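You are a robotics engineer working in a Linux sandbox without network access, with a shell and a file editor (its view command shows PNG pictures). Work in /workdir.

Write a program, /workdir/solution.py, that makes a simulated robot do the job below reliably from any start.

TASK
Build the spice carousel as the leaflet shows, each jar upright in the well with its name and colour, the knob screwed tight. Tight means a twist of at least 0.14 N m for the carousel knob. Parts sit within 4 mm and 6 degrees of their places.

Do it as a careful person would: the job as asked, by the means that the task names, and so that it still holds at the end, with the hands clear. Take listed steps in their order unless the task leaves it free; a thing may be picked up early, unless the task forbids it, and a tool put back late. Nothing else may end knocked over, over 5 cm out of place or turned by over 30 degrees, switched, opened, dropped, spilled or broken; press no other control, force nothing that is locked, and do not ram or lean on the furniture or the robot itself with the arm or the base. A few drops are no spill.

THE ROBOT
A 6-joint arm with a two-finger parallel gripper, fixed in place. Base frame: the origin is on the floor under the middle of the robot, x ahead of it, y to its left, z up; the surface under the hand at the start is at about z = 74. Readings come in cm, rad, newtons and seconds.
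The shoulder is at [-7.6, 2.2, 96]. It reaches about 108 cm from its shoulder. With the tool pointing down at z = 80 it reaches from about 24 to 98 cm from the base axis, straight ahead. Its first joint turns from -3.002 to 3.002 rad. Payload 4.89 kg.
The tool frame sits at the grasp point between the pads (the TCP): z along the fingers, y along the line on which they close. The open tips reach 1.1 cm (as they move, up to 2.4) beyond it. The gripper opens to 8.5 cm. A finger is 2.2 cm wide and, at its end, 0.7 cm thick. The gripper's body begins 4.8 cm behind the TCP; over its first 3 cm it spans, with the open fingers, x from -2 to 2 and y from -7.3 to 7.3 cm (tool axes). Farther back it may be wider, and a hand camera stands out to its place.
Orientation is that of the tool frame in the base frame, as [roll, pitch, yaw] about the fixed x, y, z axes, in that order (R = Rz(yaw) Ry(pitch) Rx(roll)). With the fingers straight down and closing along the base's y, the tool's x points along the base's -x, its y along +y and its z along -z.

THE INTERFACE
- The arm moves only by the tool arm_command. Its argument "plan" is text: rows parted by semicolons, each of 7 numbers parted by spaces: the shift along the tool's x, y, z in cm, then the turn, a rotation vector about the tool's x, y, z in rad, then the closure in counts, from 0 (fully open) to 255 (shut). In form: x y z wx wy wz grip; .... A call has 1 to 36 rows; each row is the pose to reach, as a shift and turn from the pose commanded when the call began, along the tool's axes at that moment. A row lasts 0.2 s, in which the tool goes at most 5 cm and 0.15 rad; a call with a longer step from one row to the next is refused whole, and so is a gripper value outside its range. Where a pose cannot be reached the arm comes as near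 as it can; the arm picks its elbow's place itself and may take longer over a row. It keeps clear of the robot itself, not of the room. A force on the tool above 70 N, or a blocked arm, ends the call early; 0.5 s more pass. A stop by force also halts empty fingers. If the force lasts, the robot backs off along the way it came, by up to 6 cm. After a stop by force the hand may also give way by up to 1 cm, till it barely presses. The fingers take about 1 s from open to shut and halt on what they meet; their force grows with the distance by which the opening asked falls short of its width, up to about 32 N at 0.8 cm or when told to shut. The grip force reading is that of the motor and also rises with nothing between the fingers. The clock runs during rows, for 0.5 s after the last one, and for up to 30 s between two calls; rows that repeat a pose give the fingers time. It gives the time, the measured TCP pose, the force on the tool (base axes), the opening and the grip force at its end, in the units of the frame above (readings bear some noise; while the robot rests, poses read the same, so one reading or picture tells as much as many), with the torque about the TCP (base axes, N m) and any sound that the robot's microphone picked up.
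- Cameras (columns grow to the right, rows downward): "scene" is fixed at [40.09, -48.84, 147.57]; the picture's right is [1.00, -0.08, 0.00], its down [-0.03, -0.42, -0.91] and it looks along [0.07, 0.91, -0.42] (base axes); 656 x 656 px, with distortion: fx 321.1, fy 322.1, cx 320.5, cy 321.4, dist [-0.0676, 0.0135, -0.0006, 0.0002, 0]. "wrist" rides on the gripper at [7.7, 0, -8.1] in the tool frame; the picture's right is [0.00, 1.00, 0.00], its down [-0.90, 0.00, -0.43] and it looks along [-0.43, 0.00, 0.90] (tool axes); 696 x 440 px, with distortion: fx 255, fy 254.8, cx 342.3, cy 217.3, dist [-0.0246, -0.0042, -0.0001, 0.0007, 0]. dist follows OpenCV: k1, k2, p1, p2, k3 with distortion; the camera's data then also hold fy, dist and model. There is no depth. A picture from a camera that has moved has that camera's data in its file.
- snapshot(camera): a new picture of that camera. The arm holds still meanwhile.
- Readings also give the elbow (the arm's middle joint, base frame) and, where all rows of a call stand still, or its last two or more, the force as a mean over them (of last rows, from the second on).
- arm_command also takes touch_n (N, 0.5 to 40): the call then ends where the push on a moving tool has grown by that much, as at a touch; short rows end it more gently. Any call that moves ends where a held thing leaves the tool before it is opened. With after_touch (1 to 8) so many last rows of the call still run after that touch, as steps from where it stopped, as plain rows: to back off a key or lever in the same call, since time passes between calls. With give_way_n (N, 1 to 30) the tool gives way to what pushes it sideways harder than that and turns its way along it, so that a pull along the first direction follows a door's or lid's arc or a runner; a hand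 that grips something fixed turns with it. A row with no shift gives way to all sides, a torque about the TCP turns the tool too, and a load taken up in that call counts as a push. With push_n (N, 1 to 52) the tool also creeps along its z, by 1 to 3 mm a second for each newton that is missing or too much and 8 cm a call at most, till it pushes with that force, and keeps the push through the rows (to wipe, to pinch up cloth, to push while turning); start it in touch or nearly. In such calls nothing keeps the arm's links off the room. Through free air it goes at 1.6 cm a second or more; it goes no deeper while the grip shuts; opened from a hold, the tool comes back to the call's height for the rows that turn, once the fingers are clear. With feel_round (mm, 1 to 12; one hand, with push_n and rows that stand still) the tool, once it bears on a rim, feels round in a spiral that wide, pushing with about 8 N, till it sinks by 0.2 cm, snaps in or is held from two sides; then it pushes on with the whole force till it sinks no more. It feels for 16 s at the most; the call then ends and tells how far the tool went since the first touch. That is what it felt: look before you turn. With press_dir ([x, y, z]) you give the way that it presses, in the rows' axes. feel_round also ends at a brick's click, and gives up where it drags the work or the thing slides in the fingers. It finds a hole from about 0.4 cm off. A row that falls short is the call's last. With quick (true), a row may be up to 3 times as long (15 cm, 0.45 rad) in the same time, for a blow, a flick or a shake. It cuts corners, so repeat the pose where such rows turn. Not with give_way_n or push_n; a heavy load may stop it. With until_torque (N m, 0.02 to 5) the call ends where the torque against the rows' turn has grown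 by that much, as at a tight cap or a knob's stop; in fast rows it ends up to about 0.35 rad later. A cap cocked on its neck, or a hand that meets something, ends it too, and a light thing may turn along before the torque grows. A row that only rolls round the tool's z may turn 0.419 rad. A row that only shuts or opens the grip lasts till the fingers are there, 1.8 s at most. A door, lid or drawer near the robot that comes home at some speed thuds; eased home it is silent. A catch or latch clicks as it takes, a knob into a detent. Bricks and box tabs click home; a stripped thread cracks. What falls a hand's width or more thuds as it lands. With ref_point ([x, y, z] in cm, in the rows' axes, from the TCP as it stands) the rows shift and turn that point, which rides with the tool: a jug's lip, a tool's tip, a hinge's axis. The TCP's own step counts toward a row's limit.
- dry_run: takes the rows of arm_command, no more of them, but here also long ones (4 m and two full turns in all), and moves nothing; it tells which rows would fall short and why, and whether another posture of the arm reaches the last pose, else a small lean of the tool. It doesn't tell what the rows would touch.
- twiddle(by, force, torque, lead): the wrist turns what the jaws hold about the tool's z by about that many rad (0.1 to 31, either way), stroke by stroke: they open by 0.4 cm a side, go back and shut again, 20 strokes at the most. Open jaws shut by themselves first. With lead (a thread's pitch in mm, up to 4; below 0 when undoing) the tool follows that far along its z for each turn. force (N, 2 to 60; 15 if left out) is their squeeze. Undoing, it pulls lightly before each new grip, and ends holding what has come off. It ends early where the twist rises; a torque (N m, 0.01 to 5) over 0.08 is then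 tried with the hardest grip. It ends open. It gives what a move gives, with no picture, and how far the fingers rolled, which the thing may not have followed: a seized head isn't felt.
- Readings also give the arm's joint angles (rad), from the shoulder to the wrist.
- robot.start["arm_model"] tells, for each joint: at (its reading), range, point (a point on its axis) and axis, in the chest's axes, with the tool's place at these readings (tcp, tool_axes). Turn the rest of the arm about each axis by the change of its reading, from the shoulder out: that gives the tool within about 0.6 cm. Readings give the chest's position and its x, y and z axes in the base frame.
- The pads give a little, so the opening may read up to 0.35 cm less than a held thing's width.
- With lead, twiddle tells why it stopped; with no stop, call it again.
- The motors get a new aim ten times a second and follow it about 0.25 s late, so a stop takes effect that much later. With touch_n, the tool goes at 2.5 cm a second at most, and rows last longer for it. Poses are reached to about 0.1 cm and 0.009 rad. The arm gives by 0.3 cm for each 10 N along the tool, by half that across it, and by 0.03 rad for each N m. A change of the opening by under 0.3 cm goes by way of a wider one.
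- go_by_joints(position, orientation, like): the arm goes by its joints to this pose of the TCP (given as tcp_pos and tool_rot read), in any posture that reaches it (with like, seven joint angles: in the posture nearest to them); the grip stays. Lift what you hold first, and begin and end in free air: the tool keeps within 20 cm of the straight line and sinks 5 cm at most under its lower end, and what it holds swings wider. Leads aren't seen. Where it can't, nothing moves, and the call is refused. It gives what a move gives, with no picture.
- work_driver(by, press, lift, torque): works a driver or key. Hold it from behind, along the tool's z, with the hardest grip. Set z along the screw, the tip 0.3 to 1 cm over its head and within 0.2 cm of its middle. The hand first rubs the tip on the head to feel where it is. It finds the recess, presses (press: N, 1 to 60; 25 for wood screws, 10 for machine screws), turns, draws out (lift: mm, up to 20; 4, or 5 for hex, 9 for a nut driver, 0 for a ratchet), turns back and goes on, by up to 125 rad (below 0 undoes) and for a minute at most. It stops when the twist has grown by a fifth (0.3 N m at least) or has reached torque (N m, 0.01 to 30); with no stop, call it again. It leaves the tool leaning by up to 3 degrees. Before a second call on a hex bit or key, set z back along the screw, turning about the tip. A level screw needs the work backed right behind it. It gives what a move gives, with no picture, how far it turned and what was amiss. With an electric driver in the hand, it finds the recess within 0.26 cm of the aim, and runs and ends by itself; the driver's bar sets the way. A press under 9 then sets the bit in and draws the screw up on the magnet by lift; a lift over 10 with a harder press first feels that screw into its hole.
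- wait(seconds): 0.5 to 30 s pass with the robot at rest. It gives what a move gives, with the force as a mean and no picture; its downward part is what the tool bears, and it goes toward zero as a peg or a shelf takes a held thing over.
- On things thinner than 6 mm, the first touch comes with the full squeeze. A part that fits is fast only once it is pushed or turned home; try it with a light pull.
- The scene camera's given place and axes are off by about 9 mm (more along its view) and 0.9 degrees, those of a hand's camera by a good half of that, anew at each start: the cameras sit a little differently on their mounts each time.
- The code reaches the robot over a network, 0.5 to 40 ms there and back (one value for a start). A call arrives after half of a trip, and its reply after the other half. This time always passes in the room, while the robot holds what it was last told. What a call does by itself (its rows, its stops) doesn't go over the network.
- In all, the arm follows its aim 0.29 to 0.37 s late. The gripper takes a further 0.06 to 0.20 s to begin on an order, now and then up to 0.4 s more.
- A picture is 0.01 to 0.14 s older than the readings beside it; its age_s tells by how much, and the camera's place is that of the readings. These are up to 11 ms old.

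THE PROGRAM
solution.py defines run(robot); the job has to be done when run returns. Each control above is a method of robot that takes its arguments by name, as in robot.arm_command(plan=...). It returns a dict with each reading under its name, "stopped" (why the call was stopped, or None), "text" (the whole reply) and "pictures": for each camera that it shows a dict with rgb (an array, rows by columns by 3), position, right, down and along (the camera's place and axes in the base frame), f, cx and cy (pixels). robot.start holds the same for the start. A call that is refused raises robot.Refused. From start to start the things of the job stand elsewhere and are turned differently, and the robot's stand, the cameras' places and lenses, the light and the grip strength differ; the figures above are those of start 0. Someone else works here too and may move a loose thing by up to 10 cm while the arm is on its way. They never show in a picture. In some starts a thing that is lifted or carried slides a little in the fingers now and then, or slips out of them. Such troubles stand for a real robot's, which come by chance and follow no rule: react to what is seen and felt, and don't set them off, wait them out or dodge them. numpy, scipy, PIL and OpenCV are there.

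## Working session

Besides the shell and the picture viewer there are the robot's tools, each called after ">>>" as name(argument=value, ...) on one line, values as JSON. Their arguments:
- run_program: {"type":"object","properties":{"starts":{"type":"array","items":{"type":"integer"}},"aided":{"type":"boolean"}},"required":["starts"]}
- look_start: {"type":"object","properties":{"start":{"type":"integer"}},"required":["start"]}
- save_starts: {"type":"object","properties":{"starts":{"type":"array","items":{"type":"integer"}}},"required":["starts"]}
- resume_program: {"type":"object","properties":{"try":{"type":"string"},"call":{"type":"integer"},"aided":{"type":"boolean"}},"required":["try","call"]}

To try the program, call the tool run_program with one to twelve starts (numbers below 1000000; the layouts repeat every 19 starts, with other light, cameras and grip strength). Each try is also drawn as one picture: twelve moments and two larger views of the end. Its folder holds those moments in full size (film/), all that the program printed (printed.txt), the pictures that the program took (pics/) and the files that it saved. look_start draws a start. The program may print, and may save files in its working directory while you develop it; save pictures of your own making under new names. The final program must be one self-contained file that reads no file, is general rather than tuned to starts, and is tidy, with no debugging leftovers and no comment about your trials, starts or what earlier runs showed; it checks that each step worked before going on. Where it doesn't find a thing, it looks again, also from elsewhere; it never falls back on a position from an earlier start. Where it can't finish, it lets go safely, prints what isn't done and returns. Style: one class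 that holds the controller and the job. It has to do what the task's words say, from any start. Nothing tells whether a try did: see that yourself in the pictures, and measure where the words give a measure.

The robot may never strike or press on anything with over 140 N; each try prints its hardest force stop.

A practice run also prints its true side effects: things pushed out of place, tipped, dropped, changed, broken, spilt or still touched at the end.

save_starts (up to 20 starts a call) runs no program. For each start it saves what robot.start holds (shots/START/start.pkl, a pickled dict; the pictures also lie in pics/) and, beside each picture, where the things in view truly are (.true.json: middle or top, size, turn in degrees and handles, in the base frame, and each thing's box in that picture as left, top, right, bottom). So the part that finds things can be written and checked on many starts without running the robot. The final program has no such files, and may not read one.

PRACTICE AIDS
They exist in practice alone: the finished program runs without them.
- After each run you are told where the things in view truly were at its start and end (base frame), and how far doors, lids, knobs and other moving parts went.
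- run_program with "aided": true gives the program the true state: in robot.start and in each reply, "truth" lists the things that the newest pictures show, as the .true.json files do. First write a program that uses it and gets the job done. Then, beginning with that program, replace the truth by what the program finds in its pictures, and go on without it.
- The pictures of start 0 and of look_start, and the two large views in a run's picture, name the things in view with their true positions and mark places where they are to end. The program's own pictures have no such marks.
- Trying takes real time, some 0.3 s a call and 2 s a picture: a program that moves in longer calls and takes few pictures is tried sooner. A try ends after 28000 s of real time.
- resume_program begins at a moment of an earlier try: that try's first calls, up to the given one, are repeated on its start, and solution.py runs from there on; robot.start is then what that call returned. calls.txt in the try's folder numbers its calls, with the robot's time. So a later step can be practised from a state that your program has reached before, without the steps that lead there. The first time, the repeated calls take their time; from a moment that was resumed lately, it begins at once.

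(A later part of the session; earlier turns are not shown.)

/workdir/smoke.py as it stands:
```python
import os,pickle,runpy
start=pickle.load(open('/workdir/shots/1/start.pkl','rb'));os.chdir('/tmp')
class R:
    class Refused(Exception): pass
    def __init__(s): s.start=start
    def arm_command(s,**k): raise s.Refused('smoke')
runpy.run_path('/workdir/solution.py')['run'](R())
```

```bash
cd /workdir && sed -n 840,1250p solution.py
```

```text
        """A clear pose from which the camera sees the target, from as nearly above as the reach allows."""
        outward = self.unit((target - self.base) * (1, 1, 0))
        for lean, more, swing in itertools.product(np.arange(0, 1.0, 0.1), (0, 6, 12), (0, 0.5, -0.5, 1.5, -1.5)):
            sight = self.pose(target, lean * np.cross(outward, UP)) @ self.pointing_down((0, 0, 0), yaw + swing, slant)
            pose = sight @ self.pose((0, 0, -distance - more), (0, 0.12, 0)) @ self.pose(-self.camera_seat[:3, 3])
            if self.reachable(pose, 1.0) and self.clearance(pose[None])[0] > 2.5:
                return pose
        return None

    def look(self, sights):
        """Pictures for a list of (target, distance, yaw, slant); those out of reach are left out."""
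        views = []
        for sight in sights:
            pose = self.viewpoint(*sight)
            way = pose is not None and self.way_to(pose)
            if way:
                self.command(way)
                self.require(self.reply["stopped"])
                views.append(self.snap())
                if self.held:
                    self.blot(views[-1], views[-1].free, self.to_world(self.held_pose(), self.held.shape.skin), 0)
        return views

    def look_over_board(self, twist=0.0):
        """Pictures along three rows over the board and a margin round it, the hand turned anew for each."""
        sights = []
        for row, (y, turn) in enumerate(((-15, -1.4), (1, 0.1), (17, 1.5))):
            for x in np.linspace(-35, 35, 6) * (-1) ** row:
                target = self.to_world(self.board, np.array([x, y, 0]))
                sights.append((target, 38, self.bearing(target) + turn + twist, 0.0))
        return self.look(sights)

    def on_board(self, points):
        return (abs(self.to_local(self.board, points)[..., :2]) < BOARD_HALF - 0.6).all(-1)

    def bearing(self, point):
        return np.arctan2(point[1] - self.base[1], point[0] - self.base[0])

    def measure_board(self, views):
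        """Fits the board anew with the calibrated camera, and takes its colour as the measure for others."""
        _, self.board = self.match_board(views, self.board, BOARD_HALF + 6, 0.2, np.radians(np.arange(-3, 3, 0.2)))
        samples = []
        for view in views:
            pixels = self.plan_view(view, self.board, BOARD_HALF - 4, 1.0)
            samples.append(self.sample(view.rgb, pixels)[self.sample(view.free, pixels) > 0.9])
        self.gain = BOARD_COLOUR / np.median(np.vstack(samples), 0)

    def texture_match(self, views, height):
        """For each cell round the board, how well the pictures agree that there is a surface at this height."""
        frame = self.shifted(self.board, height * UP)
        total, squares, weights, square_weights = 0.0, 0.0, 0.0, 0.0
        for view in views:
            pixels = self.plan_view(view, frame, SEARCH_HALF, CLUTTER_CELL)
            weight = cv2.erode(self.sample(view.free, pixels), np.ones((3, 3)))
            weight *= self.steepness(view, frame, weight.shape, CLUTTER_CELL)
            detail = self.sample(view.tone, pixels)
            detail -= cv2.GaussianBlur(detail, (0, 0), 1.5)
            detail *= (weight / np.sqrt(cv2.GaussianBlur(np.sum(detail ** 2, 2), (0, 0), 1.2) + 0.001))[..., None]
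            total, squares = total + detail, squares + detail ** 2
            weights, square_weights = weights + weight, square_weights + weight ** 2
        return cv2.GaussianBlur(np.sum(total ** 2 - squares, 2) / (weights ** 2 - square_weights + 0.5), (0, 0), 1)

    def map_clutter(self, views):
        """A grid of distances to all that stands round the board and is no part of the kit."""
        heights = np.arange(-BOARD_THICKNESS, 25, 0.65)
        match = np.array([self.texture_match(views, height) for height in heights])
        relief = median_filter(np.where(match.max(0) > 0.42, heights[match.argmax(0)], -9), 5)
        cells = self.cell_position(np.indices(relief.shape), relief.shape, CLUTTER_CELL)
        relief[(abs(cells[..., :2]) < BOARD_HALF + 1.5).all(-1) | (cells[..., 1] < 1 - BOARD_HALF[1])] = -9
        surface = self.to_world(self.board, cells + relief[..., None] * UP)
        relief[(relief < -0.5) | (self.distance_to(self.parts.values(), surface) < 1.6)] = -9
        tall = grey_closing(np.where(relief > 7, 1.15 * relief, -9), 19)
        patches = label(tall > 0)[0]
        specks = np.bincount(patches.ravel())[patches] < 300
        relief[specks] = tall[specks] = 5
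        self.clutter = self.distance_grid(np.maximum(grey_closing(relief, 7), tall))

    @staticmethod
    def distance_grid(relief):
        """For each cell of a relief and each level over the table, the distance to it; below zero inside."""
        levels = CLUTTER_CELL * np.arange(100, dtype=np.float32) - BOARD_THICKNESS
        grid = np.full(relief.shape + levels.shape, 99, np.float32)
        for k, level in enumerate(levels[levels < relief.max()]):
            solid = level < relief
            beside = CLUTTER_CELL * distance_transform_edt(~solid).astype(np.float32)
            layers = grid[..., k:k + 30]
            np.minimum(layers, np.hypot(beside[..., None], levels[k:k + 30] - level), out=layers)
            grid[..., k] -= solid * np.minimum(CLUTTER_CELL * distance_transform_edt(solid), relief - level)
        return grid

    # ------------------------------------------------------------------ keeping clear

    @staticmethod
    def tip_reach(width):
        """How far the fingertips stand beyond the TCP at this opening."""
        return np.sqrt(5.72 ** 2 - (min(width, 8.5) / 2 - 0.55) ** 2) - 3.28

    def hand_boxes(self, width):
        tip = self.tip_reach(width)
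        return np.vstack([FINGER_BOXES + (0, 0, width / 2, width / 2, tip, tip), BODY_BOXES])

    @staticmethod
    def box_corners(boxes):
        corners = boxes[:, list(itertools.product((0, 1), (2, 3), (4, 5)))]
        return np.vstack([corners, corners * (1, -1, 1)])

    @staticmethod
    def box_skins(boxes, spacing):
        """Points all over the faces of the boxes and of their mirror images."""
        skins = []
        for box in boxes.reshape(-1, 3, 2):
            grid = np.stack(np.meshgrid(*(np.linspace(a, b, int((b - a) / spacing) + 2) for a, b in box)), -1)
            skins.append(grid[(grid[..., None] == box).any((-1, -2))])
        return np.unique(np.vstack(skins + [skin * (1, -1, 1) for skin in skins]).round(3), axis=0)

    def bulk(self, tools, width):
        """For each tool pose: the fingers, the hand and the arm, each as points and the radius round them."""
        width = round(width, 1)
        if width not in self.hand_skins:
            boxes = self.hand_boxes(width)
            self.hand_skins[width] = self.box_skins(boxes[:2], 0.7), self.box_skins(boxes[2:], 1.1)
        fingers, hand = self.hand_skins[width]
        neck = np.arange(-11.5, -22, -1.5)[:, None] * UP
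        segments = self.links(self.joints(tools)[0])[1]
        arm = np.linspace(segments[:, :, 0], segments[:, :, 1], 16, axis=1).reshape(len(tools), -1, 3)
        return [(self.to_world(tools, fingers), 0.0), (self.to_world(tools, hand), 0.25),
                (self.to_world(tools, neck), 4.3), (arm, 6.0)]

    def clutter_distance(self, local):
        """From points in the board's frame to the things round the board."""
        size = np.array(self.clutter.shape)
        index = (local[..., [1, 0, 2]] + BOARD_THICKNESS * UP) / CLUTTER_CELL + size / 2 * (1, 1, 0)
        return self.clutter[tuple(np.moveaxis(np.clip(index.astype(int), 0, size - 1), -1, 0))]

    def gaps(self, bulk, parts):
        """For each pose, the gaps between each piece of the bulk and the table, board, clutter and parts."""
        gaps = []
        for points, radius in bulk:
            local = self.to_local(self.board, points)
            beyond = np.dstack([abs(local[..., :2]) - BOARD_HALF, local[..., 2]])
            board = np.linalg.norm(np.maximum(beyond, 0), axis=-1) + np.minimum(beyond.max(-1), 0)
            distances = [np.minimum(board, local[..., 2] + BOARD_THICKNESS), self.clutter_distance(local)]
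            low, high = points.min((0, 1)), points.max((0, 1))
            for part in parts:
                middle = self.middle(part)
                if np.linalg.norm(middle - np.clip(middle, low, high)) < part.shape.size + 3:
                    distances.append(self.distance_to([part], points))
            gaps += [distance.min(1) - radius for distance in distances]
        return np.array(gaps).T

    def others(self, part):
        return [other for other in self.parts.values() if other is not part]

    def clearance(self, tools):
        """For each tool pose, the least gap round the arm, the hand and what it holds."""
        if self.board is None:
            return tools[:, 2, 3] - TABLE_Z - UNKNOWN_HEIGHT
        bulk = self.bulk(tools, max(self.opening, self.width))
        if self.held:
            bulk.append((self.to_world(tools @ np.linalg.inv(self.grip), self.held.shape.skin), 0.0))
        if self.clutter is None:
            return np.min([points[..., 2].min(1) - radius for points, radius in bulk], 0) - TABLE_Z - UNKNOWN_HEIGHT
        return self.gaps(bulk, self.others(self.held)).min(1)

    def way_to(self, goal):
        """The poses from free air to free air, rising on the way as far as it takes to keep clear, or None."""
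        at_ends = self.clearance(np.array([self.aim, goal])).min()
        for wanted in (min(at_ends, 2.5) - 0.25, min(at_ends, 0.9) - 0.4):
            for height in (0, *range(int(TABLE_Z) + 12, int(TABLE_Z) + 56, 4)):
                up, down = ([self.raised(end, level) for level in np.arange(height, end[2, 3], -7.0)]
                            for end in (self.aim, goal))
                poses = self.sweep([self.aim, *up[::-1], *down, goal], 2.5 if self.held else 4.2)
                if self.clearance(np.array(poses)).min() > wanted:
                    return poses
        return None

    def travel(self, goal):
        way = self.way_to(goal)
        self.require(self.command(way) if way else "there is no clear way for the arm")

    # ------------------------------------------------------------------ planning

    def grip_on(self, shape, lean, hold):
        """The tool's pose in the frame of a part that it holds across the axis."""
        height, inset = hold
        toward_low_corner = 0.4 * np.sin(2 * lean) * (shape.height < 5)
        pad = np.array([toward_low_corner, 0, self.tip_reach(shape.width) - inset])
        return self.pointing_down(height * UP, 0.0, lean) @ self.pose(-pad)

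    def grips_on(self, shape):
        """All ways to hold a part, as (awkwardness, grip), the easiest first. A jar can also be held by its ends."""
        grips = [(penalty, self.grip_on(shape, lean, hold)) for penalty, *hold in shape.holds for lean in LEANS]
        if shape.kind == "jar":
            pad = self.pose((1.2 - self.tip_reach(shape.height)) * UP)
            grips += [(1.5, self.pose(shape.height / 2 * UP, (turn, 0, 0)) @ pad) for turn in (np.pi / 2, -np.pi / 2)]
        return grips

    @staticmethod
    def span(shape, grip):
        """The distance between the pads in this grip."""
        return shape.height if abs(grip[2, 1]) > 0.7 else shape.width

    def rise(self, shape, pose):
        """How far a part has to go up from this pose to be in free air."""
        foot = self.parts["foot"]
        lowest = self.to_local(foot.pose, self.to_world(pose, shape.skin))[:, 2].min()
        away = np.linalg.norm(self.to_local(foot.pose, pose[:3, 3])[:2])
        return foot.shape.height + 1.2 - lowest if away < 1 else 8.5 - min(lowest, 0)

    def above(self, tools, height):
        """Tool poses drawn up by this height, at first along the pads' faces."""
        across = tools[..., :3, 1]
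        return self.shifted(tools, height * UP - min(height, 3.5) * across[..., 2:] * across)

    def rate(self, part, pose, grip):
        """The tool poses all round the axis of the part at this pose, and how awkward each is."""
        rolls = np.radians(np.arange(0, 360, 10 if pose[2, 2] > 0.99 else 3))
        tools = pose @ self.pose(turn=rolls[:, None] * UP) @ grip
        rise = self.rise(part.shape, pose)
        joints, spare = self.joints(tools)
        tilt = np.arccos(np.clip(-tools[:, 2, 2], -1, 1))
        costs = 2 * tilt ** 2 + 4 * tools[:, 2, 1] ** 2 + 0.5 * np.exp(-np.maximum(spare, 0))
        costs += 0.03 * abs(joints[:, 5] - self.joints(self.aim)[0][5])
        for mishap in self.mishaps:
            away = np.c_[(tools - mishap)[:, :2, 3] / 4, self.step(mishap, tools)[1] / 0.5]
            costs += np.exp(-np.sum(away ** 2, 1))
        usable = (tilt < 1.15) & self.reachable(tools) & self.reachable(self.above(tools, rise))
        for share, weight in ((0, 1.0), (0.35, 0.3), (1, 0.3)):
            if usable.any():
                bulk = self.bulk(self.above(tools[usable], share * rise), self.span(part.shape, grip) + LEAST_PLAY)
                gaps = self.gaps(bulk, self.others(part))
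                costs[usable] += weight * np.exp(-2 * np.maximum(gaps, 0)).sum(1)
                usable[usable] = gaps.min(1) > (-0.05 if part is self.held else 0.12)
        return tools, np.where(usable, costs, np.inf)

    def plan(self, part, goals, grips=None):
        """The least awkward way to take the part and put it at one of the goals, given as (cost, pose)."""
        best = Record(part=part, cost=np.inf)
        for penalty, grip in grips or self.grips_on(part.shape):
            if penalty > best.cost:
                break
            tools, taking = self.rate(part, part.pose, grip)
            for cost, goal in goals:
                if penalty + cost + taking.min() < best.cost:
                    putting = self.rate(part, goal, grip)[1]
                    total = penalty + cost + taking + (putting if part.shape.kind == "tier" else putting.min())
                    if total.min() < best.cost:
                        best = Record(part=part, cost=total.min(), tool=tools[total.argmin()], goal=goal, final=False)
        return best

    def opening_for(self, plan, span):
        """How wide to come down on the part: wide where there is room, less so off the board."""
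        openings = span + np.linspace(LEAST_PLAY, 2.0 if self.on_board(self.middle(plan.part)) else 1.2, 3)
        gaps = [self.gaps(self.bulk(plan.tool[None], opening), self.others(plan.part)) for opening in openings]
        return openings[np.argmin([np.exp(-3 * gap).sum() for gap in gaps] - 0.2 * openings)]

    def place_of(self, name):
        """Where the part belongs."""
        for tier, jars in WELLS.items():
            if name in jars:
                return self.parts[tier].pose @ self.pose(self.well_place(jars.index(name)))
        return self.shifted(self.board, self.parts["foot"].pose[:3, 3] + STACK[name] * UP - self.board[:3, 3])

    def free_spots(self, part):
        """Roomy places within easy reach where the part can stand on the board, as (cost, pose)."""
        margin = part.shape.radius + 3
        x, y = np.meshgrid(*(np.arange(margin - half, half - margin, 1.0) for half in BOARD_HALF))
        points = self.to_world(self.board, np.c_[x.ravel(), y.ravel(), np.zeros(x.size)])
        room = np.minimum(self.distance_to(self.parts.values(), points + UP),
                          np.linalg.norm(points - self.parts["foot"].pose[:3, 3], axis=1) - 11) - part.shape.radius
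        reach = np.linalg.norm((points - self.base)[:, :2], axis=1)
        costs = np.where(room > 2, 3 / (2 + abs(room)), np.inf) + 0.04 * np.maximum(abs(reach - 65) - 15, 0)
        costs += 0.005 * np.linalg.norm(points - self.middle(part), axis=1)
        spots = []
        while len(spots) < 8 and np.isfinite(costs.min()):
            point = points[costs.argmin()]
            spots.append((costs.min(), self.shifted(self.board, point - self.board[:3, 3])))
            costs[np.linalg.norm(points - point, axis=1) < 7] = np.inf
        return spots

    def free_beds(self, part):
        """Places where the part can lie and be stood up from, as (cost, pose)."""
        beds = []
        grips = [self.grip_on(part.shape, lean, part.shape.holds[-1][1:]) for lean in (-0.85, 0.85)]
        lying = self.pose(part.shape.radius * UP, (0, np.pi / 2, 0)) @ self.pose(-part.shape.height / 2 * UP)
        for (cost, spot), yaw in itertools.product(self.free_spots(part)[:4], np.arange(0, 2 * np.pi, np.pi / 4)):
            bed = spot @ self.pose(turn=yaw * UP) @ lying
            beds.append((3 + cost + min(self.rate(part, bed, grip)[1].min() for grip in grips), bed))
        return sorted(beds, key=lambda bed: bed[0])[:16]

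    def plan_stopover(self, part):
        """A plan to stand the part on a free spot or, where that is too awkward, to lay it on a bed."""
        plan = self.plan(part, self.free_spots(part))
        if plan.cost < 6 or part.pose[2, 2] > 0.8:
            return plan
        return min(plan, self.plan(part, self.free_beds(part)), key=lambda plan: plan.cost)

    def plan_move(self, part):
        """A plan to bring the part to its place, or to a stopover if it is not upright or that makes it much easier."""
        if part.pose[2, 2] < UPRIGHT:
            return self.plan_stopover(part)
        goal = [(0, self.place_of(part.name))]
        grips = [(penalty, grip) for penalty, grip in self.grips_on(part.shape)
                 if part.name != "knob" or grip[2, 2] < -0.999]
        direct = self.plan(part, goal, grips)
        direct.final = True
        if direct.cost < 3:
            return direct
        stopover = self.plan_stopover(part)
        here, part.pose = part.pose, goal[0][1]
        unavoidable = self.plan(part, goal, grips).cost
        part.pose = here
        return stopover if stopover.cost + unavoidable + 0.5 < direct.cost else direct

    def gets_shut_off(self, part):
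        """Whether the upper tier, once it is on and full, would be in the way of taking the part."""
        upper = Record(solids=[(self.shapes["tier"].radius, 0, 7.6)], height=7.6, size=self.shapes["tier"].size)
        parts, self.parts = self.parts, {name: self.parts[name] for name in self.fitted}
        now = self.plan(part, [(0, part.pose)]).cost
        self.parts["bamboo tier"] = Record(shape=upper, pose=self.place_of("bamboo tier"))
        later = self.plan(part, [(0, part.pose)]).cost
        self.parts = parts
        return later > now + 2

    def loose(self):
        return [part for part in self.parts.values() if part.name not in self.fitted and part is not self.held]

    def next_plan(self, step):
        """What to move next for this step: first what would be in the way or shut off, then the step's parts."""
        loose = self.loose()
        small = [part for part in loose if part.shape.kind != "tier"]
        first = []
        if step == ["walnut tier"]:
            rod, sweep = self.parts["foot"].pose[:2, 3], self.shapes["tier"].radius + 0.4
            first = [part for part in loose if part.name not in step
                     and np.linalg.norm(self.to_world(part.pose, part.shape.skin)[:, :2] - rod, axis=1).min() < sweep]
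        if step == ["spacer"]:
            first = [part for part in small if part.name not in step and self.gets_shut_off(part)]
        due = sorted((part for part in loose if part.name in step),
                     key=lambda part: -np.linalg.norm(self.place_of(part.name)[:3, 3] - self.base))
        wanted = first or due
        neighbours = sorted((part for part in small if 0 < self.distance_to(wanted, self.middle(part)) < 10),
                            key=lambda part: self.distance_to(wanted, self.middle(part)))
        for plan in itertools.chain(map(self.plan_stopover if first else self.plan_move, wanted),
                                    map(self.plan_stopover, neighbours)):
            if np.isfinite(plan.cost):
                return plan
        raise self.Trouble(f"there is no way to take the {wanted[0].name}")

    # ------------------------------------------------------------------ keeping track

    def take_stock(self):
        """Surveys the table, again with the hand turned otherwise if that fails; looks closer at fallen parts."""
        try:
            self.survey(0.0)
        except (self.Trouble, self.robot.Refused):
            self.mount, self.board, self.clutter, self.parts = np.eye(4), None, None, {}
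            self.survey(0.3)
        for part in self.loose():
            if part.pose[2, 2] < UPRIGHT:
                self.look_closer(part)
                self.parts.setdefault(part.name, part)

    def survey(self, twist):
        """Finds the board, calibrates the camera over it, and finds the parts and what stands round them."""
        self.find_board()
        views = self.look_over_board(twist)
        middle = self.to_world(self.board, np.array([-20.0, 0, 0]))
        views += self.look([(middle, 36, self.bearing(middle) + yaw + twist, slant)
                            for yaw, slant in ((2.6, 0), (1.3, 0.45), (0, -0.4), (-1.3, 0.45), (-2.6, 0))])
        self.calibrate(views)
        self.measure_board(views)
        self.find(views)
        self.find_missing()
        self.map_clutter(views)
        self.refine_mount(views + self.look_round(middle, 22))

    def look_closer(self, part):
        """Finds the part anew from close by, or else forgets it."""
        views = self.look_round(self.middle(part), 26)
        del self.parts[part.name]
        self.find(views)

    def look_round(self, point, distance):
        return self.look([(point, distance, self.bearing(point) + yaw, slant)
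                          for yaw, slant in ((-1.2, 0.45), (-0.6, 0.0), (0, 0.45), (1.2, 0.45), (0.6, -0.3))])

    def find_missing(self):
        """Looks all over the board and round it for the parts whose places are not known."""
        for twist, lenience in ((0.6, 0.0), (-0.6, 0.08)):
            if self.missing():
                views = self.look_over_board(twist)
                self.forget_moved(views)
                sought = self.missing()
                self.find(views, lenience)
                for name in sought if lenience and self.mishaps else ():
                    if name in self.parts:
                        self.look_closer(self.parts[name])
        if self.missing():
            raise self.Lost("cannot find " + ", ".join(self.missing()))

    def follow(self, part, views):
        """Fits a part anew close to where it was. Returns whether it is there."""
        turn = 0.05 * (part.shape.kind == "tier")
        if part.name in self.fitted[1:]:
            spread, axes = np.array([0.15, 0.15, 0.02, 0.03, 0.03, turn]), np.eye(3)
        elif part.pose[2, 2] > 0.9999:
            spread, axes = np.array([0.15, 0.15, 0.01, 0, 0, turn]), np.eye(3)
        else:
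            axes = part.pose[:3, :3]
            tilts = 0.03 * (abs(axes[2, :2]) ** 2 + 0.1 + (part.shape.height < 5))
```

```bash
cd /workdir && sed -n 1250,1650p solution.py
```

```text
            tilts = 0.03 * (abs(axes[2, :2]) ** 2 + 0.1 + (part.shape.height < 5))
            spread = np.r_[0.15 - 0.13 * abs(axes[2]), tilts, turn]
        before = part.pose
        for boldness in (0, 1, 3) if views else ():
            part.pose = before
            if boldness:
                self.search(part, views, boldness * spread, axes)
            self.refine(part, views, spread, axes)
            if self.agreement(part, views)[0] > 0.5:
                return True
        part.pose = before
        return False

    def landmark(self):
        """The part by which the carousel is located: the foot or, once there is one, the top tier."""
        return [self.parts[name] for name in self.fitted if KINDS[name] in ("foot", "tier")][-1]

    def restack(self):
        """Derives the poses of the fitted parts from the landmark. A small shift is only its play on the rod."""
        landmark, foot = self.landmark(), self.parts["foot"]
        shift = (landmark.pose - foot.pose)[:3, 3] * (1, 1, 0)
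        if np.linalg.norm(shift) > 0.3:
            foot.pose = self.shifted(foot.pose, shift)
        for name in self.fitted[1:]:
            if name != landmark.name:
                self.parts[name].pose = self.place_of(name)

    def follow_carousel(self, views):
        """Notes how the top tier has tilted and turned, and whether the whole carousel has been nudged."""
        landmark = self.landmark()
        landmark.pose = self.shifted(landmark.pose, (self.place_of(landmark.name) - landmark.pose)[:3, 3])
        if self.agreement(landmark, views)[1] > 0.2 and not self.follow(landmark, views):
            raise self.Trouble("the carousel is not where it was")
        self.restack()

    def find_carousel(self, views):
        """Locates the carousel anew, if the pictures show it clearly elsewhere than it was thought to be."""
        landmark, foot = self.landmark(), self.parts["foot"]
        fits = [(max(self.agreement(landmark, views)[0] + 0.05, 0.5), landmark.pose, foot.pose)]
        plan_at = functools.lru_cache(None)(functools.partial(self.edge_plan, views))
        for guess in self.guesses(plan_at, landmark.shape, 0, STACK[landmark.name])[:3]:
            sixths = np.round(self.step(self.board, guess)[1] / (np.pi / 3))
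            landmark.pose = guess @ self.pose(turn=-sixths * np.pi / 3)
            self.restack()
            if self.follow(landmark, views):
                fits.append((self.agreement(landmark, views)[0], landmark.pose, fits[0][2]))
        _, pose, foot.pose = max(fits, key=lambda fit: fit[0])
        landmark.pose = pose
        self.restack()

    def forget_moved(self, views):
        """Forgets the loose parts that the pictures should show and do not."""
        for part in self.loose():
            near = [view for view in self.best_views(self.middle(part), views, 4)
                    if np.linalg.norm(self.middle(part) - view.pose[:3, 3]) < (32 if len(views) == 1 else 50)]
            agreement, amount = self.agreement(part, near)
            if amount > 0.35 and agreement < (0.25 if len(near) == 1 else 0.4) and not self.follow(part, near):
                del self.parts[part.name]

    def is_home(self, part, views):
        """Whether the pictures show the part at its place."""
        place = self.place_of(part.name)
        if not self.follow(part, self.best_views(self.middle(part), views) or views):
            return False
        shift, turn = self.step(place, part.pose)
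        angle = np.linalg.norm(turn if part.shape.kind == "tier" else part.pose[:3, 2] - place[:3, 2])
        return np.linalg.norm(shift) < 0.4 and angle < np.radians(5)

    def held_pose(self):
        return self.tool @ np.linalg.inv(self.grip)

    def holds(self):
        """Whether the opening is that of the part that should be in the hand."""
        return abs(self.width + 0.1 - self.span(self.held.shape, self.grip)) < 0.45

    def fit_held(self, view, pose, boldness):
        """Fits the held part from this pose on. Returns the agreement, less if it took a search, and the pose."""
        part, axes = self.held, self.tool[:3, :3]
        part.pose = pose
        if boldness:
            self.search(part, [view], boldness * np.array([0.2, 0.02, 0.2, 0.003, 0.06, 0.01]), axes)
        self.refine(part, [view], (0.1, 0.05, 0.1, 0.005, 0.03, 0.02), axes)
        return self.agreement(part, [view])[0] - 0.075 * bool(boldness), part.pose

    def gauge_held(self, view):
        """Checks how the part sits between the pads, and takes note if it has slid or swung."""
        part = self.held
        part.pose = expected = self.held_pose()
        middle = self.middle(part)
        fits = [self.fit_held(view, expected, 0)]
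        fits += [self.fit_held(view, self.shifted(expected, slide * UP), 1.5)
                 for slide in part.shape.height * np.linspace(0.2, -0.4, 7)]
        pads = self.tool @ self.pose((self.tip_reach(self.width) - 0.8) * UP)
        for swing in (0, *np.linspace(-1.25, 1.25, 6)):
            if max(fit[0] for fit in fits) < (0.4 if swing else 0.7):
                swung = pads @ self.pose(turn=(0, swing, 0)) @ np.linalg.inv(pads) @ expected
                fits.append(self.fit_held(view, swung, 4))
        agreement, part.pose = max(fits, key=lambda fit: fit[0])
        shift, ray = self.middle(part) - middle, self.unit(middle - view.pose[:3, 3])
        swing = np.linalg.norm(self.step(expected, part.pose)[1][:3 if part.shape.kind == "tier" else 2])
        unmoved = np.linalg.norm(shift - 0.6 * (shift @ ray) * ray) < 0.13 and swing < 0.12 / part.shape.size
        if unmoved or agreement < 0.4:
            part.pose = expected
        self.grip = np.linalg.inv(part.pose) @ self.tool
        if not self.holds():
            raise self.Trouble(f"the {part.name} is not in the hand")

    # ------------------------------------------------------------------ handling

    def confirm(self, part, views):
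        """Adds a picture to the views, and checks by it that the part and its neighbours are still there."""
        views.append(self.snap())
        self.forget_moved(views[-1:])
        if not (self.follow(part, views[-1:]) and self.follow(part, views)):
            self.parts.pop(part.name, None)
        if self.missing():
            raise self.Trouble("the parts are not where they were")

    def tolerance(self, strict, easy):
        """A limit that eases off as the other ways of dealing with the present part fail."""
        return np.interp(len(self.mishaps), (0, 5), (strict, easy))

    def edge_past(self, tool, span):
        """When a finger beside the part has met something, narrows the fingers and goes on down."""
        if self.tool[2, 3] < tool[2, 3] + 1.6:
            self.line(self.shifted(self.aim, 0.2 * UP))
            self.set_opening(span + 0.45)
            self.line(tool, 0.15, touch_n=4)
        if self.tool[2, 3] > tool[2, 3] + self.tolerance(0.7, 1.0):
            raise self.Trouble("something is in the way of the fingers")

    def take(self, plan):
        """Comes down on the part, looking at it on the way, grips it and lifts it."""
        part = plan.part
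        grip = np.linalg.inv(part.pose) @ plan.tool
        rise, span = self.rise(part.shape, part.pose), self.span(part.shape, grip)
        self.opening = self.opening_for(plan, span)
        self.travel(self.above(plan.tool, rise))
        views = []
        self.confirm(part, views)
        self.require(self.line(self.above(part.pose @ grip, 3.0), 1.0, touch_n=6))
        self.confirm(part, views)
        if self.line(part.pose @ grip, 0.4, touch_n=4):
            self.edge_past(part.pose @ grip, span)
        self.set_opening(0.0)
        part.pose = self.shifted(part.pose, -self.to_local(self.tool, self.middle(part))[1] * self.tool[:3, 1])
        self.held, self.grip, self.taken_from = part, np.linalg.inv(part.pose) @ self.tool, part.pose
        if not self.holds():
            raise self.Trouble(f"the fingers did not close on the {part.name}")
        gripping = self.aim
        stop = self.line(self.above(gripping, 3.0), 0.5, touch_n=12)
        if stop and self.holds():
            self.line(gripping, 0.2)
            self.release()
        self.require(stop or self.line(self.above(gripping, max(rise, 3.0)), 1.5))

    def ways_down(self, goal, final):
        """The tool poses that put the held part at the goal, and their costs. The knob needs room to turn."""
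        tools, costs = self.rate(self.held, goal, self.grip)
        if final and self.held.shape.kind == "tier":
            costs[1:] = np.inf
        if final and self.held.name == "knob":
            costs += self.joints(tools)[0][:, 5]
        return tools, costs

    def carry(self, goal, final):
        """Brings the held part to just above its goal, anew if it slides much. Returns the tool's final height."""
        part = self.held
        rise = self.rise(part.shape, goal)
        height = rise - 0.7 if final and part.name in STACK else self.tolerance(1.8, 3.6)
        self.gauge_held(self.snap())
        tools, costs = self.ways_down(goal, final)
        for _ in range(3):
            best = costs.argmin()
            if np.isinf(costs[best]):
                break
            self.travel(self.above(tools[best], rise))
            self.require(self.line(self.shifted(tools[best], height * UP), 1.0, touch_n=6))
            view = self.snap()
            self.gauge_held(view)
            if final:
                self.follow_carousel([view])
                goal = self.place_of(part.name)
            tools, costs = self.ways_down(goal, final)
            if np.isfinite(costs[best]):
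                self.require(self.line(self.shifted(tools[best], height * UP), 0.1, touch_n=6))
                return tools[best][2, 3]
            self.require(self.line(self.above(self.aim, rise - height), 1.5))
        raise self.Trouble(f"the {part.name} cannot be put down as it sits in the hand")

    def sink(self, height, stride, touch):
        """Straight down to this height, or to a touch. Returns whether there was one."""
        return bool(self.line(self.shifted(self.aim, (height - self.aim[2, 3]) * UP), stride, touch_n=touch))

    def insert(self, seat, slack):
        """Lowers the held part until it bears with the tool at this height, feeling its way where it catches."""
        for attempt in range(9):
            way = self.aim[2, 3] - seat
            if way < 1.2 or not self.sink(seat + 0.4, min(way / 8, 0.5), 7):
                self.sink(seat - 0.6, 0.06, 6 if attempt else 3)
            if self.tool[2, 3] - seat > max(slack, way - 0.1):
                self.command([self.aim] * 3, push_n=9, feel_round=4, press_dir=(-self.aim[2, :3]).tolist())
                self.aim = self.tool.copy()
            if not self.holds():
                break
            if self.tool[2, 3] <= seat + slack:
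                return
        raise self.Trouble(f"the {self.held.name} does not go down")

    def release(self):
        self.set_opening(max(self.span(self.held.shape, self.grip), self.width) + LEAST_PLAY)
        self.held = None

    def let_go(self):
        """Opens the fingers and draws the hand up into free air. Returns a picture taken on the way."""
        part, releasing = self.held, self.aim
        part.pose = self.held_pose()
        self.release()
        self.require(self.line(self.above(releasing, 3.5), 0.8))
        view = self.snap()
        self.require(self.line(self.above(releasing, max(self.rise(part.shape, part.pose), 4.0)), 2.0))
        return view

    def turn_back(self, tier):
        """Turns the tier, by its hub or the held jar in its well, to face as on the leaflet if it has crept round."""
        place = self.place_of(tier.name)
        crept = self.step(place, tier.pose)[1] * UP
        if abs(crept[2]) > np.radians(2):
            back = place @ self.pose(turn=-crept) @ np.linalg.inv(place)
            if not self.line(self.shifted(back @ self.aim, 0.05 * UP), 0.06, touch_n=4):
                tier.pose = back @ tier.pose

    def set_aside(self, goal):
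        """Puts the held part down on a free place."""
        part = self.held
        seat = self.carry(goal, False)
        if not self.sink(seat + 0.5, 0.25, 5):
            self.sink(seat - 1.0, 0.08, 3)
        if self.tool[2, 3] > seat + self.tolerance(1.0, 3.2):
            raise self.Trouble(f"something is under the {part.name}")
        views = [self.let_go()]
        part.pose = goal @ self.pose(turn=self.step(goal, part.pose)[1] * UP * (part.shape.kind == "tier"))
        if not self.follow(part, views):
            raise self.Trouble(f"the {part.name} did not stay where it was put")

    def put_home(self):
        """Puts the held part at its place and checks that it is there."""
        part = self.held
        seat = self.carry(self.place_of(part.name), True)
        if part.name == "knob":
            self.screw(seat)
            self.fitted.append(part.name)
            self.let_go()
            return
        self.insert(seat, 0.6)
        if part.shape.kind == "jar":
            self.turn_back(self.landmark())
        if part.shape.kind == "tier":
            self.gauge_held(self.snap())
            self.turn_back(part)
        views = [self.let_go()]
        self.follow_carousel(views)
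        part.pose = self.place_of(part.name)
        if not self.is_home(part, views):
            raise self.Trouble(f"the {part.name} does not sit at its place")
        self.fitted.append(part.name)

    def twiddle(self, turn):
        """Turns the knob stroke by stroke. Returns whether it came to be tight."""
        self.read(self.robot.twiddle(by=turn, lead=np.sign(turn).item() * THREAD_PITCH_MM,
                                     torque=KNOB_TORQUE * (1 if turn > 0 else 2)))
        self.aim = self.tool.copy()
        return "torque asked for" in (self.reply["stopped"] or "")

    def screw(self, seat):
        """Starts the held knob on its thread and screws it tight. One that jams on the way is taken off again."""
        knob = self.held
        self.insert(seat + THREAD_TRAVEL, 0.22)
        stroke = self.pose(turn=np.linspace(0.2, 2.4, 12)[:, None] * UP)
        for _ in range(2):
            self.command(self.aim @ stroke, push_n=5, until_torque=0.15)
            self.aim = self.tool.copy()
        if not self.line(self.shifted(self.aim, 0.6 * UP), 0.05, touch_n=3):
            raise self.Trouble("the knob did not take the thread")
        tight = any(self.twiddle(20) for _ in range(5)) and self.twiddle(2)
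        knob.pose = place = self.place_of("knob")
        views = [self.snap()]
        self.search(knob, views, (0.03, 0.03, 0.5, 0, 0, 0))
        self.refine(knob, views, (0.03, 0.03, 0.2, 0, 0, 0))
        self.grip = np.linalg.inv(knob.pose) @ self.tool
        if not tight or knob.pose[2, 3] > place[2, 3] + 0.45:
            for _ in range(4):
                self.twiddle(-20)
                if self.holds():
                    break
            raise self.Trouble("the knob does not screw home")

    # ------------------------------------------------------------------ the job

    def back_off(self):
        """Lets go of what is not properly held, and goes up until the hand is in free air."""
        if self.held and not self.holds():
            del self.parts[self.held.name]
            self.release()
        poses = np.array([self.above(self.aim, height) for height in range(24)])
        poses = poses[:max(np.sum(self.joints(poses)[1] > 0.2), 1)]
        self.line(poses[np.argmax(np.minimum(self.clearance(poses), 1.0))], 1.0, touch_n=15)

    def recover(self, step, mishap):
        """After a mishap: gets clear, looks again how things stand, and frees the hand."""
        spot = mishap[:3, 3] * (1, 1, 0) + (TABLE_Z + 5) * UP
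        self.back_off()
        if self.held and self.held.shape.kind == "tier":  # it would block the view
            self.free_hand()
        views = self.look_round(spot, 34)
        self.forget_moved(views)
        for name in set(step) & set(self.missing()):
            part = Record(name=name, shape=self.shapes[KINDS[name]], pose=self.place_of(name))
            if self.follow(part, views) and self.likeness(part, views) > 0.55 and part.name == name:
                self.parts[name] = part
        self.find(views)
        if np.linalg.norm(self.landmark().pose[:2, 3] - spot[:2]) < 15:
            self.find_carousel(views)
        self.find_missing()
        for part in self.loose():
            if part.name in step and part.name != "knob" and self.is_home(part, views):
                self.fitted.append(part.name)
        if self.held:
            self.free_hand()

    def free_hand(self):
        """Puts the held part down where that is easiest."""
        part = self.held
        goals = self.free_spots(part) + [(1.5, self.taken_from)]
        if part.shape.height > 5:
            goals += self.free_beds(part)
        self.set_aside(min(goals, key=lambda goal: goal[0] + self.rate(part, goal[1], self.grip)[1].min())[1])

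    def fit_one(self, step):
        """Works until one more part of this step is at its place. After a mishap, the hand comes in another way."""
        count, reason = len(self.fitted), "the parts do not come within easy reach"
        self.mishaps, dealt_with, vain_searches = [], 0, 0
        for _ in range(20):
            try:
                if len(self.mishaps) > dealt_with:
                    self.recover(step, self.mishaps[dealt_with])
                    dealt_with = len(self.mishaps)
                if len(self.fitted) == count:
                    plan = self.next_plan(step)
                    self.take(plan)
                    if plan.final:
                        self.put_home()
                    else:
                        self.set_aside(plan.goal)
                if len(self.fitted) > count:
                    return
            except (self.Trouble, self.robot.Refused) as trouble:
                reason = str(trouble)
                print(f"Setback: {reason}.")
                self.mishaps.append(self.aim)
                vain_searches += isinstance(trouble, self.Lost)
                if vain_searches == 3:
                    break
        raise self.Trouble(reason)

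    def withdraw(self):
        """Leaves the hand empty and clear of the work. A part with no place to go is let down where it is."""
        self.back_off()
        with contextlib.suppress(self.Trouble, self.robot.Refused):
            if self.held:
                self.free_hand()
        if self.held:
            self.sink(TABLE_Z, 0.2, 3)
            self.release()
        self.back_off()
        self.travel(self.raised(self.aim, TABLE_Z + 38))

    def run(self):
        try:
            self.take_stock()
            for step in STEPS:
                while not set(step) <= set(self.fitted):
                    self.fit_one(step)
            print("The carousel is built and its knob is tight.")
        except Exception as trouble:
            undone = ", ".join(name for step in STEPS for name in step if name not in self.fitted)
            print(f"Stopped: {trouble}. Not fitted: {undone}.")
        try:
            self.withdraw()
        except (self.Trouble, self.robot.Refused) as trouble:
            print(f"The hand is not clear: {trouble}.")


def run(robot):
    SpiceCarousel(robot).run()
```

```bash
cd /workdir && time python smoke.py 2>&1 | tail -8
```

```text
Stopped: smoke. Not fitted: bearing, walnut tier, garlic, pepper, thyme, sage, mint, rosemary, spacer, bamboo tier, sumac, juniper, paprika, cumin, turmeric, cloves, knob.
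The hand is not clear: smoke.
real	0m0.343s
user	0m0.511s
sys	0m0.036s
```

```bash
cd /workdir && md5sum solution.py && cp solution.py final_v1.py && rm -rf src_final1 && cp -r src src_final1; df -h /workdir | tail -1; cat rep.sh
```

```text
2171fbc23f36a25d1753321f66a572c7  solution.py
/dev/vda        252G  9.6G   72G  12% /
#!/bin/bash
# rep.sh RUN : one line per start
for d in runs/$1_start*; do echo "${d#runs/} $(tail -1 $d/trace.txt | cut -c5-) takes $(grep -c ^TAKE $d/trace.txt) feel $(grep -c "feel_round" $d/trace.txt) slid $(grep gauge $d/trace.txt | grep -vc 'd \[ *-\?0\. *-\?0\. *-\?0\.\]')"; awk '/^TAKE/{p=$2} /^  #/{n=$1} /^TROUBLE/{$1="";sub(/stopped in row [0-9]*: /,"");print "    ",p,n,substr($0,1,45)} /Error/{print}' $d/trace.txt; done
```

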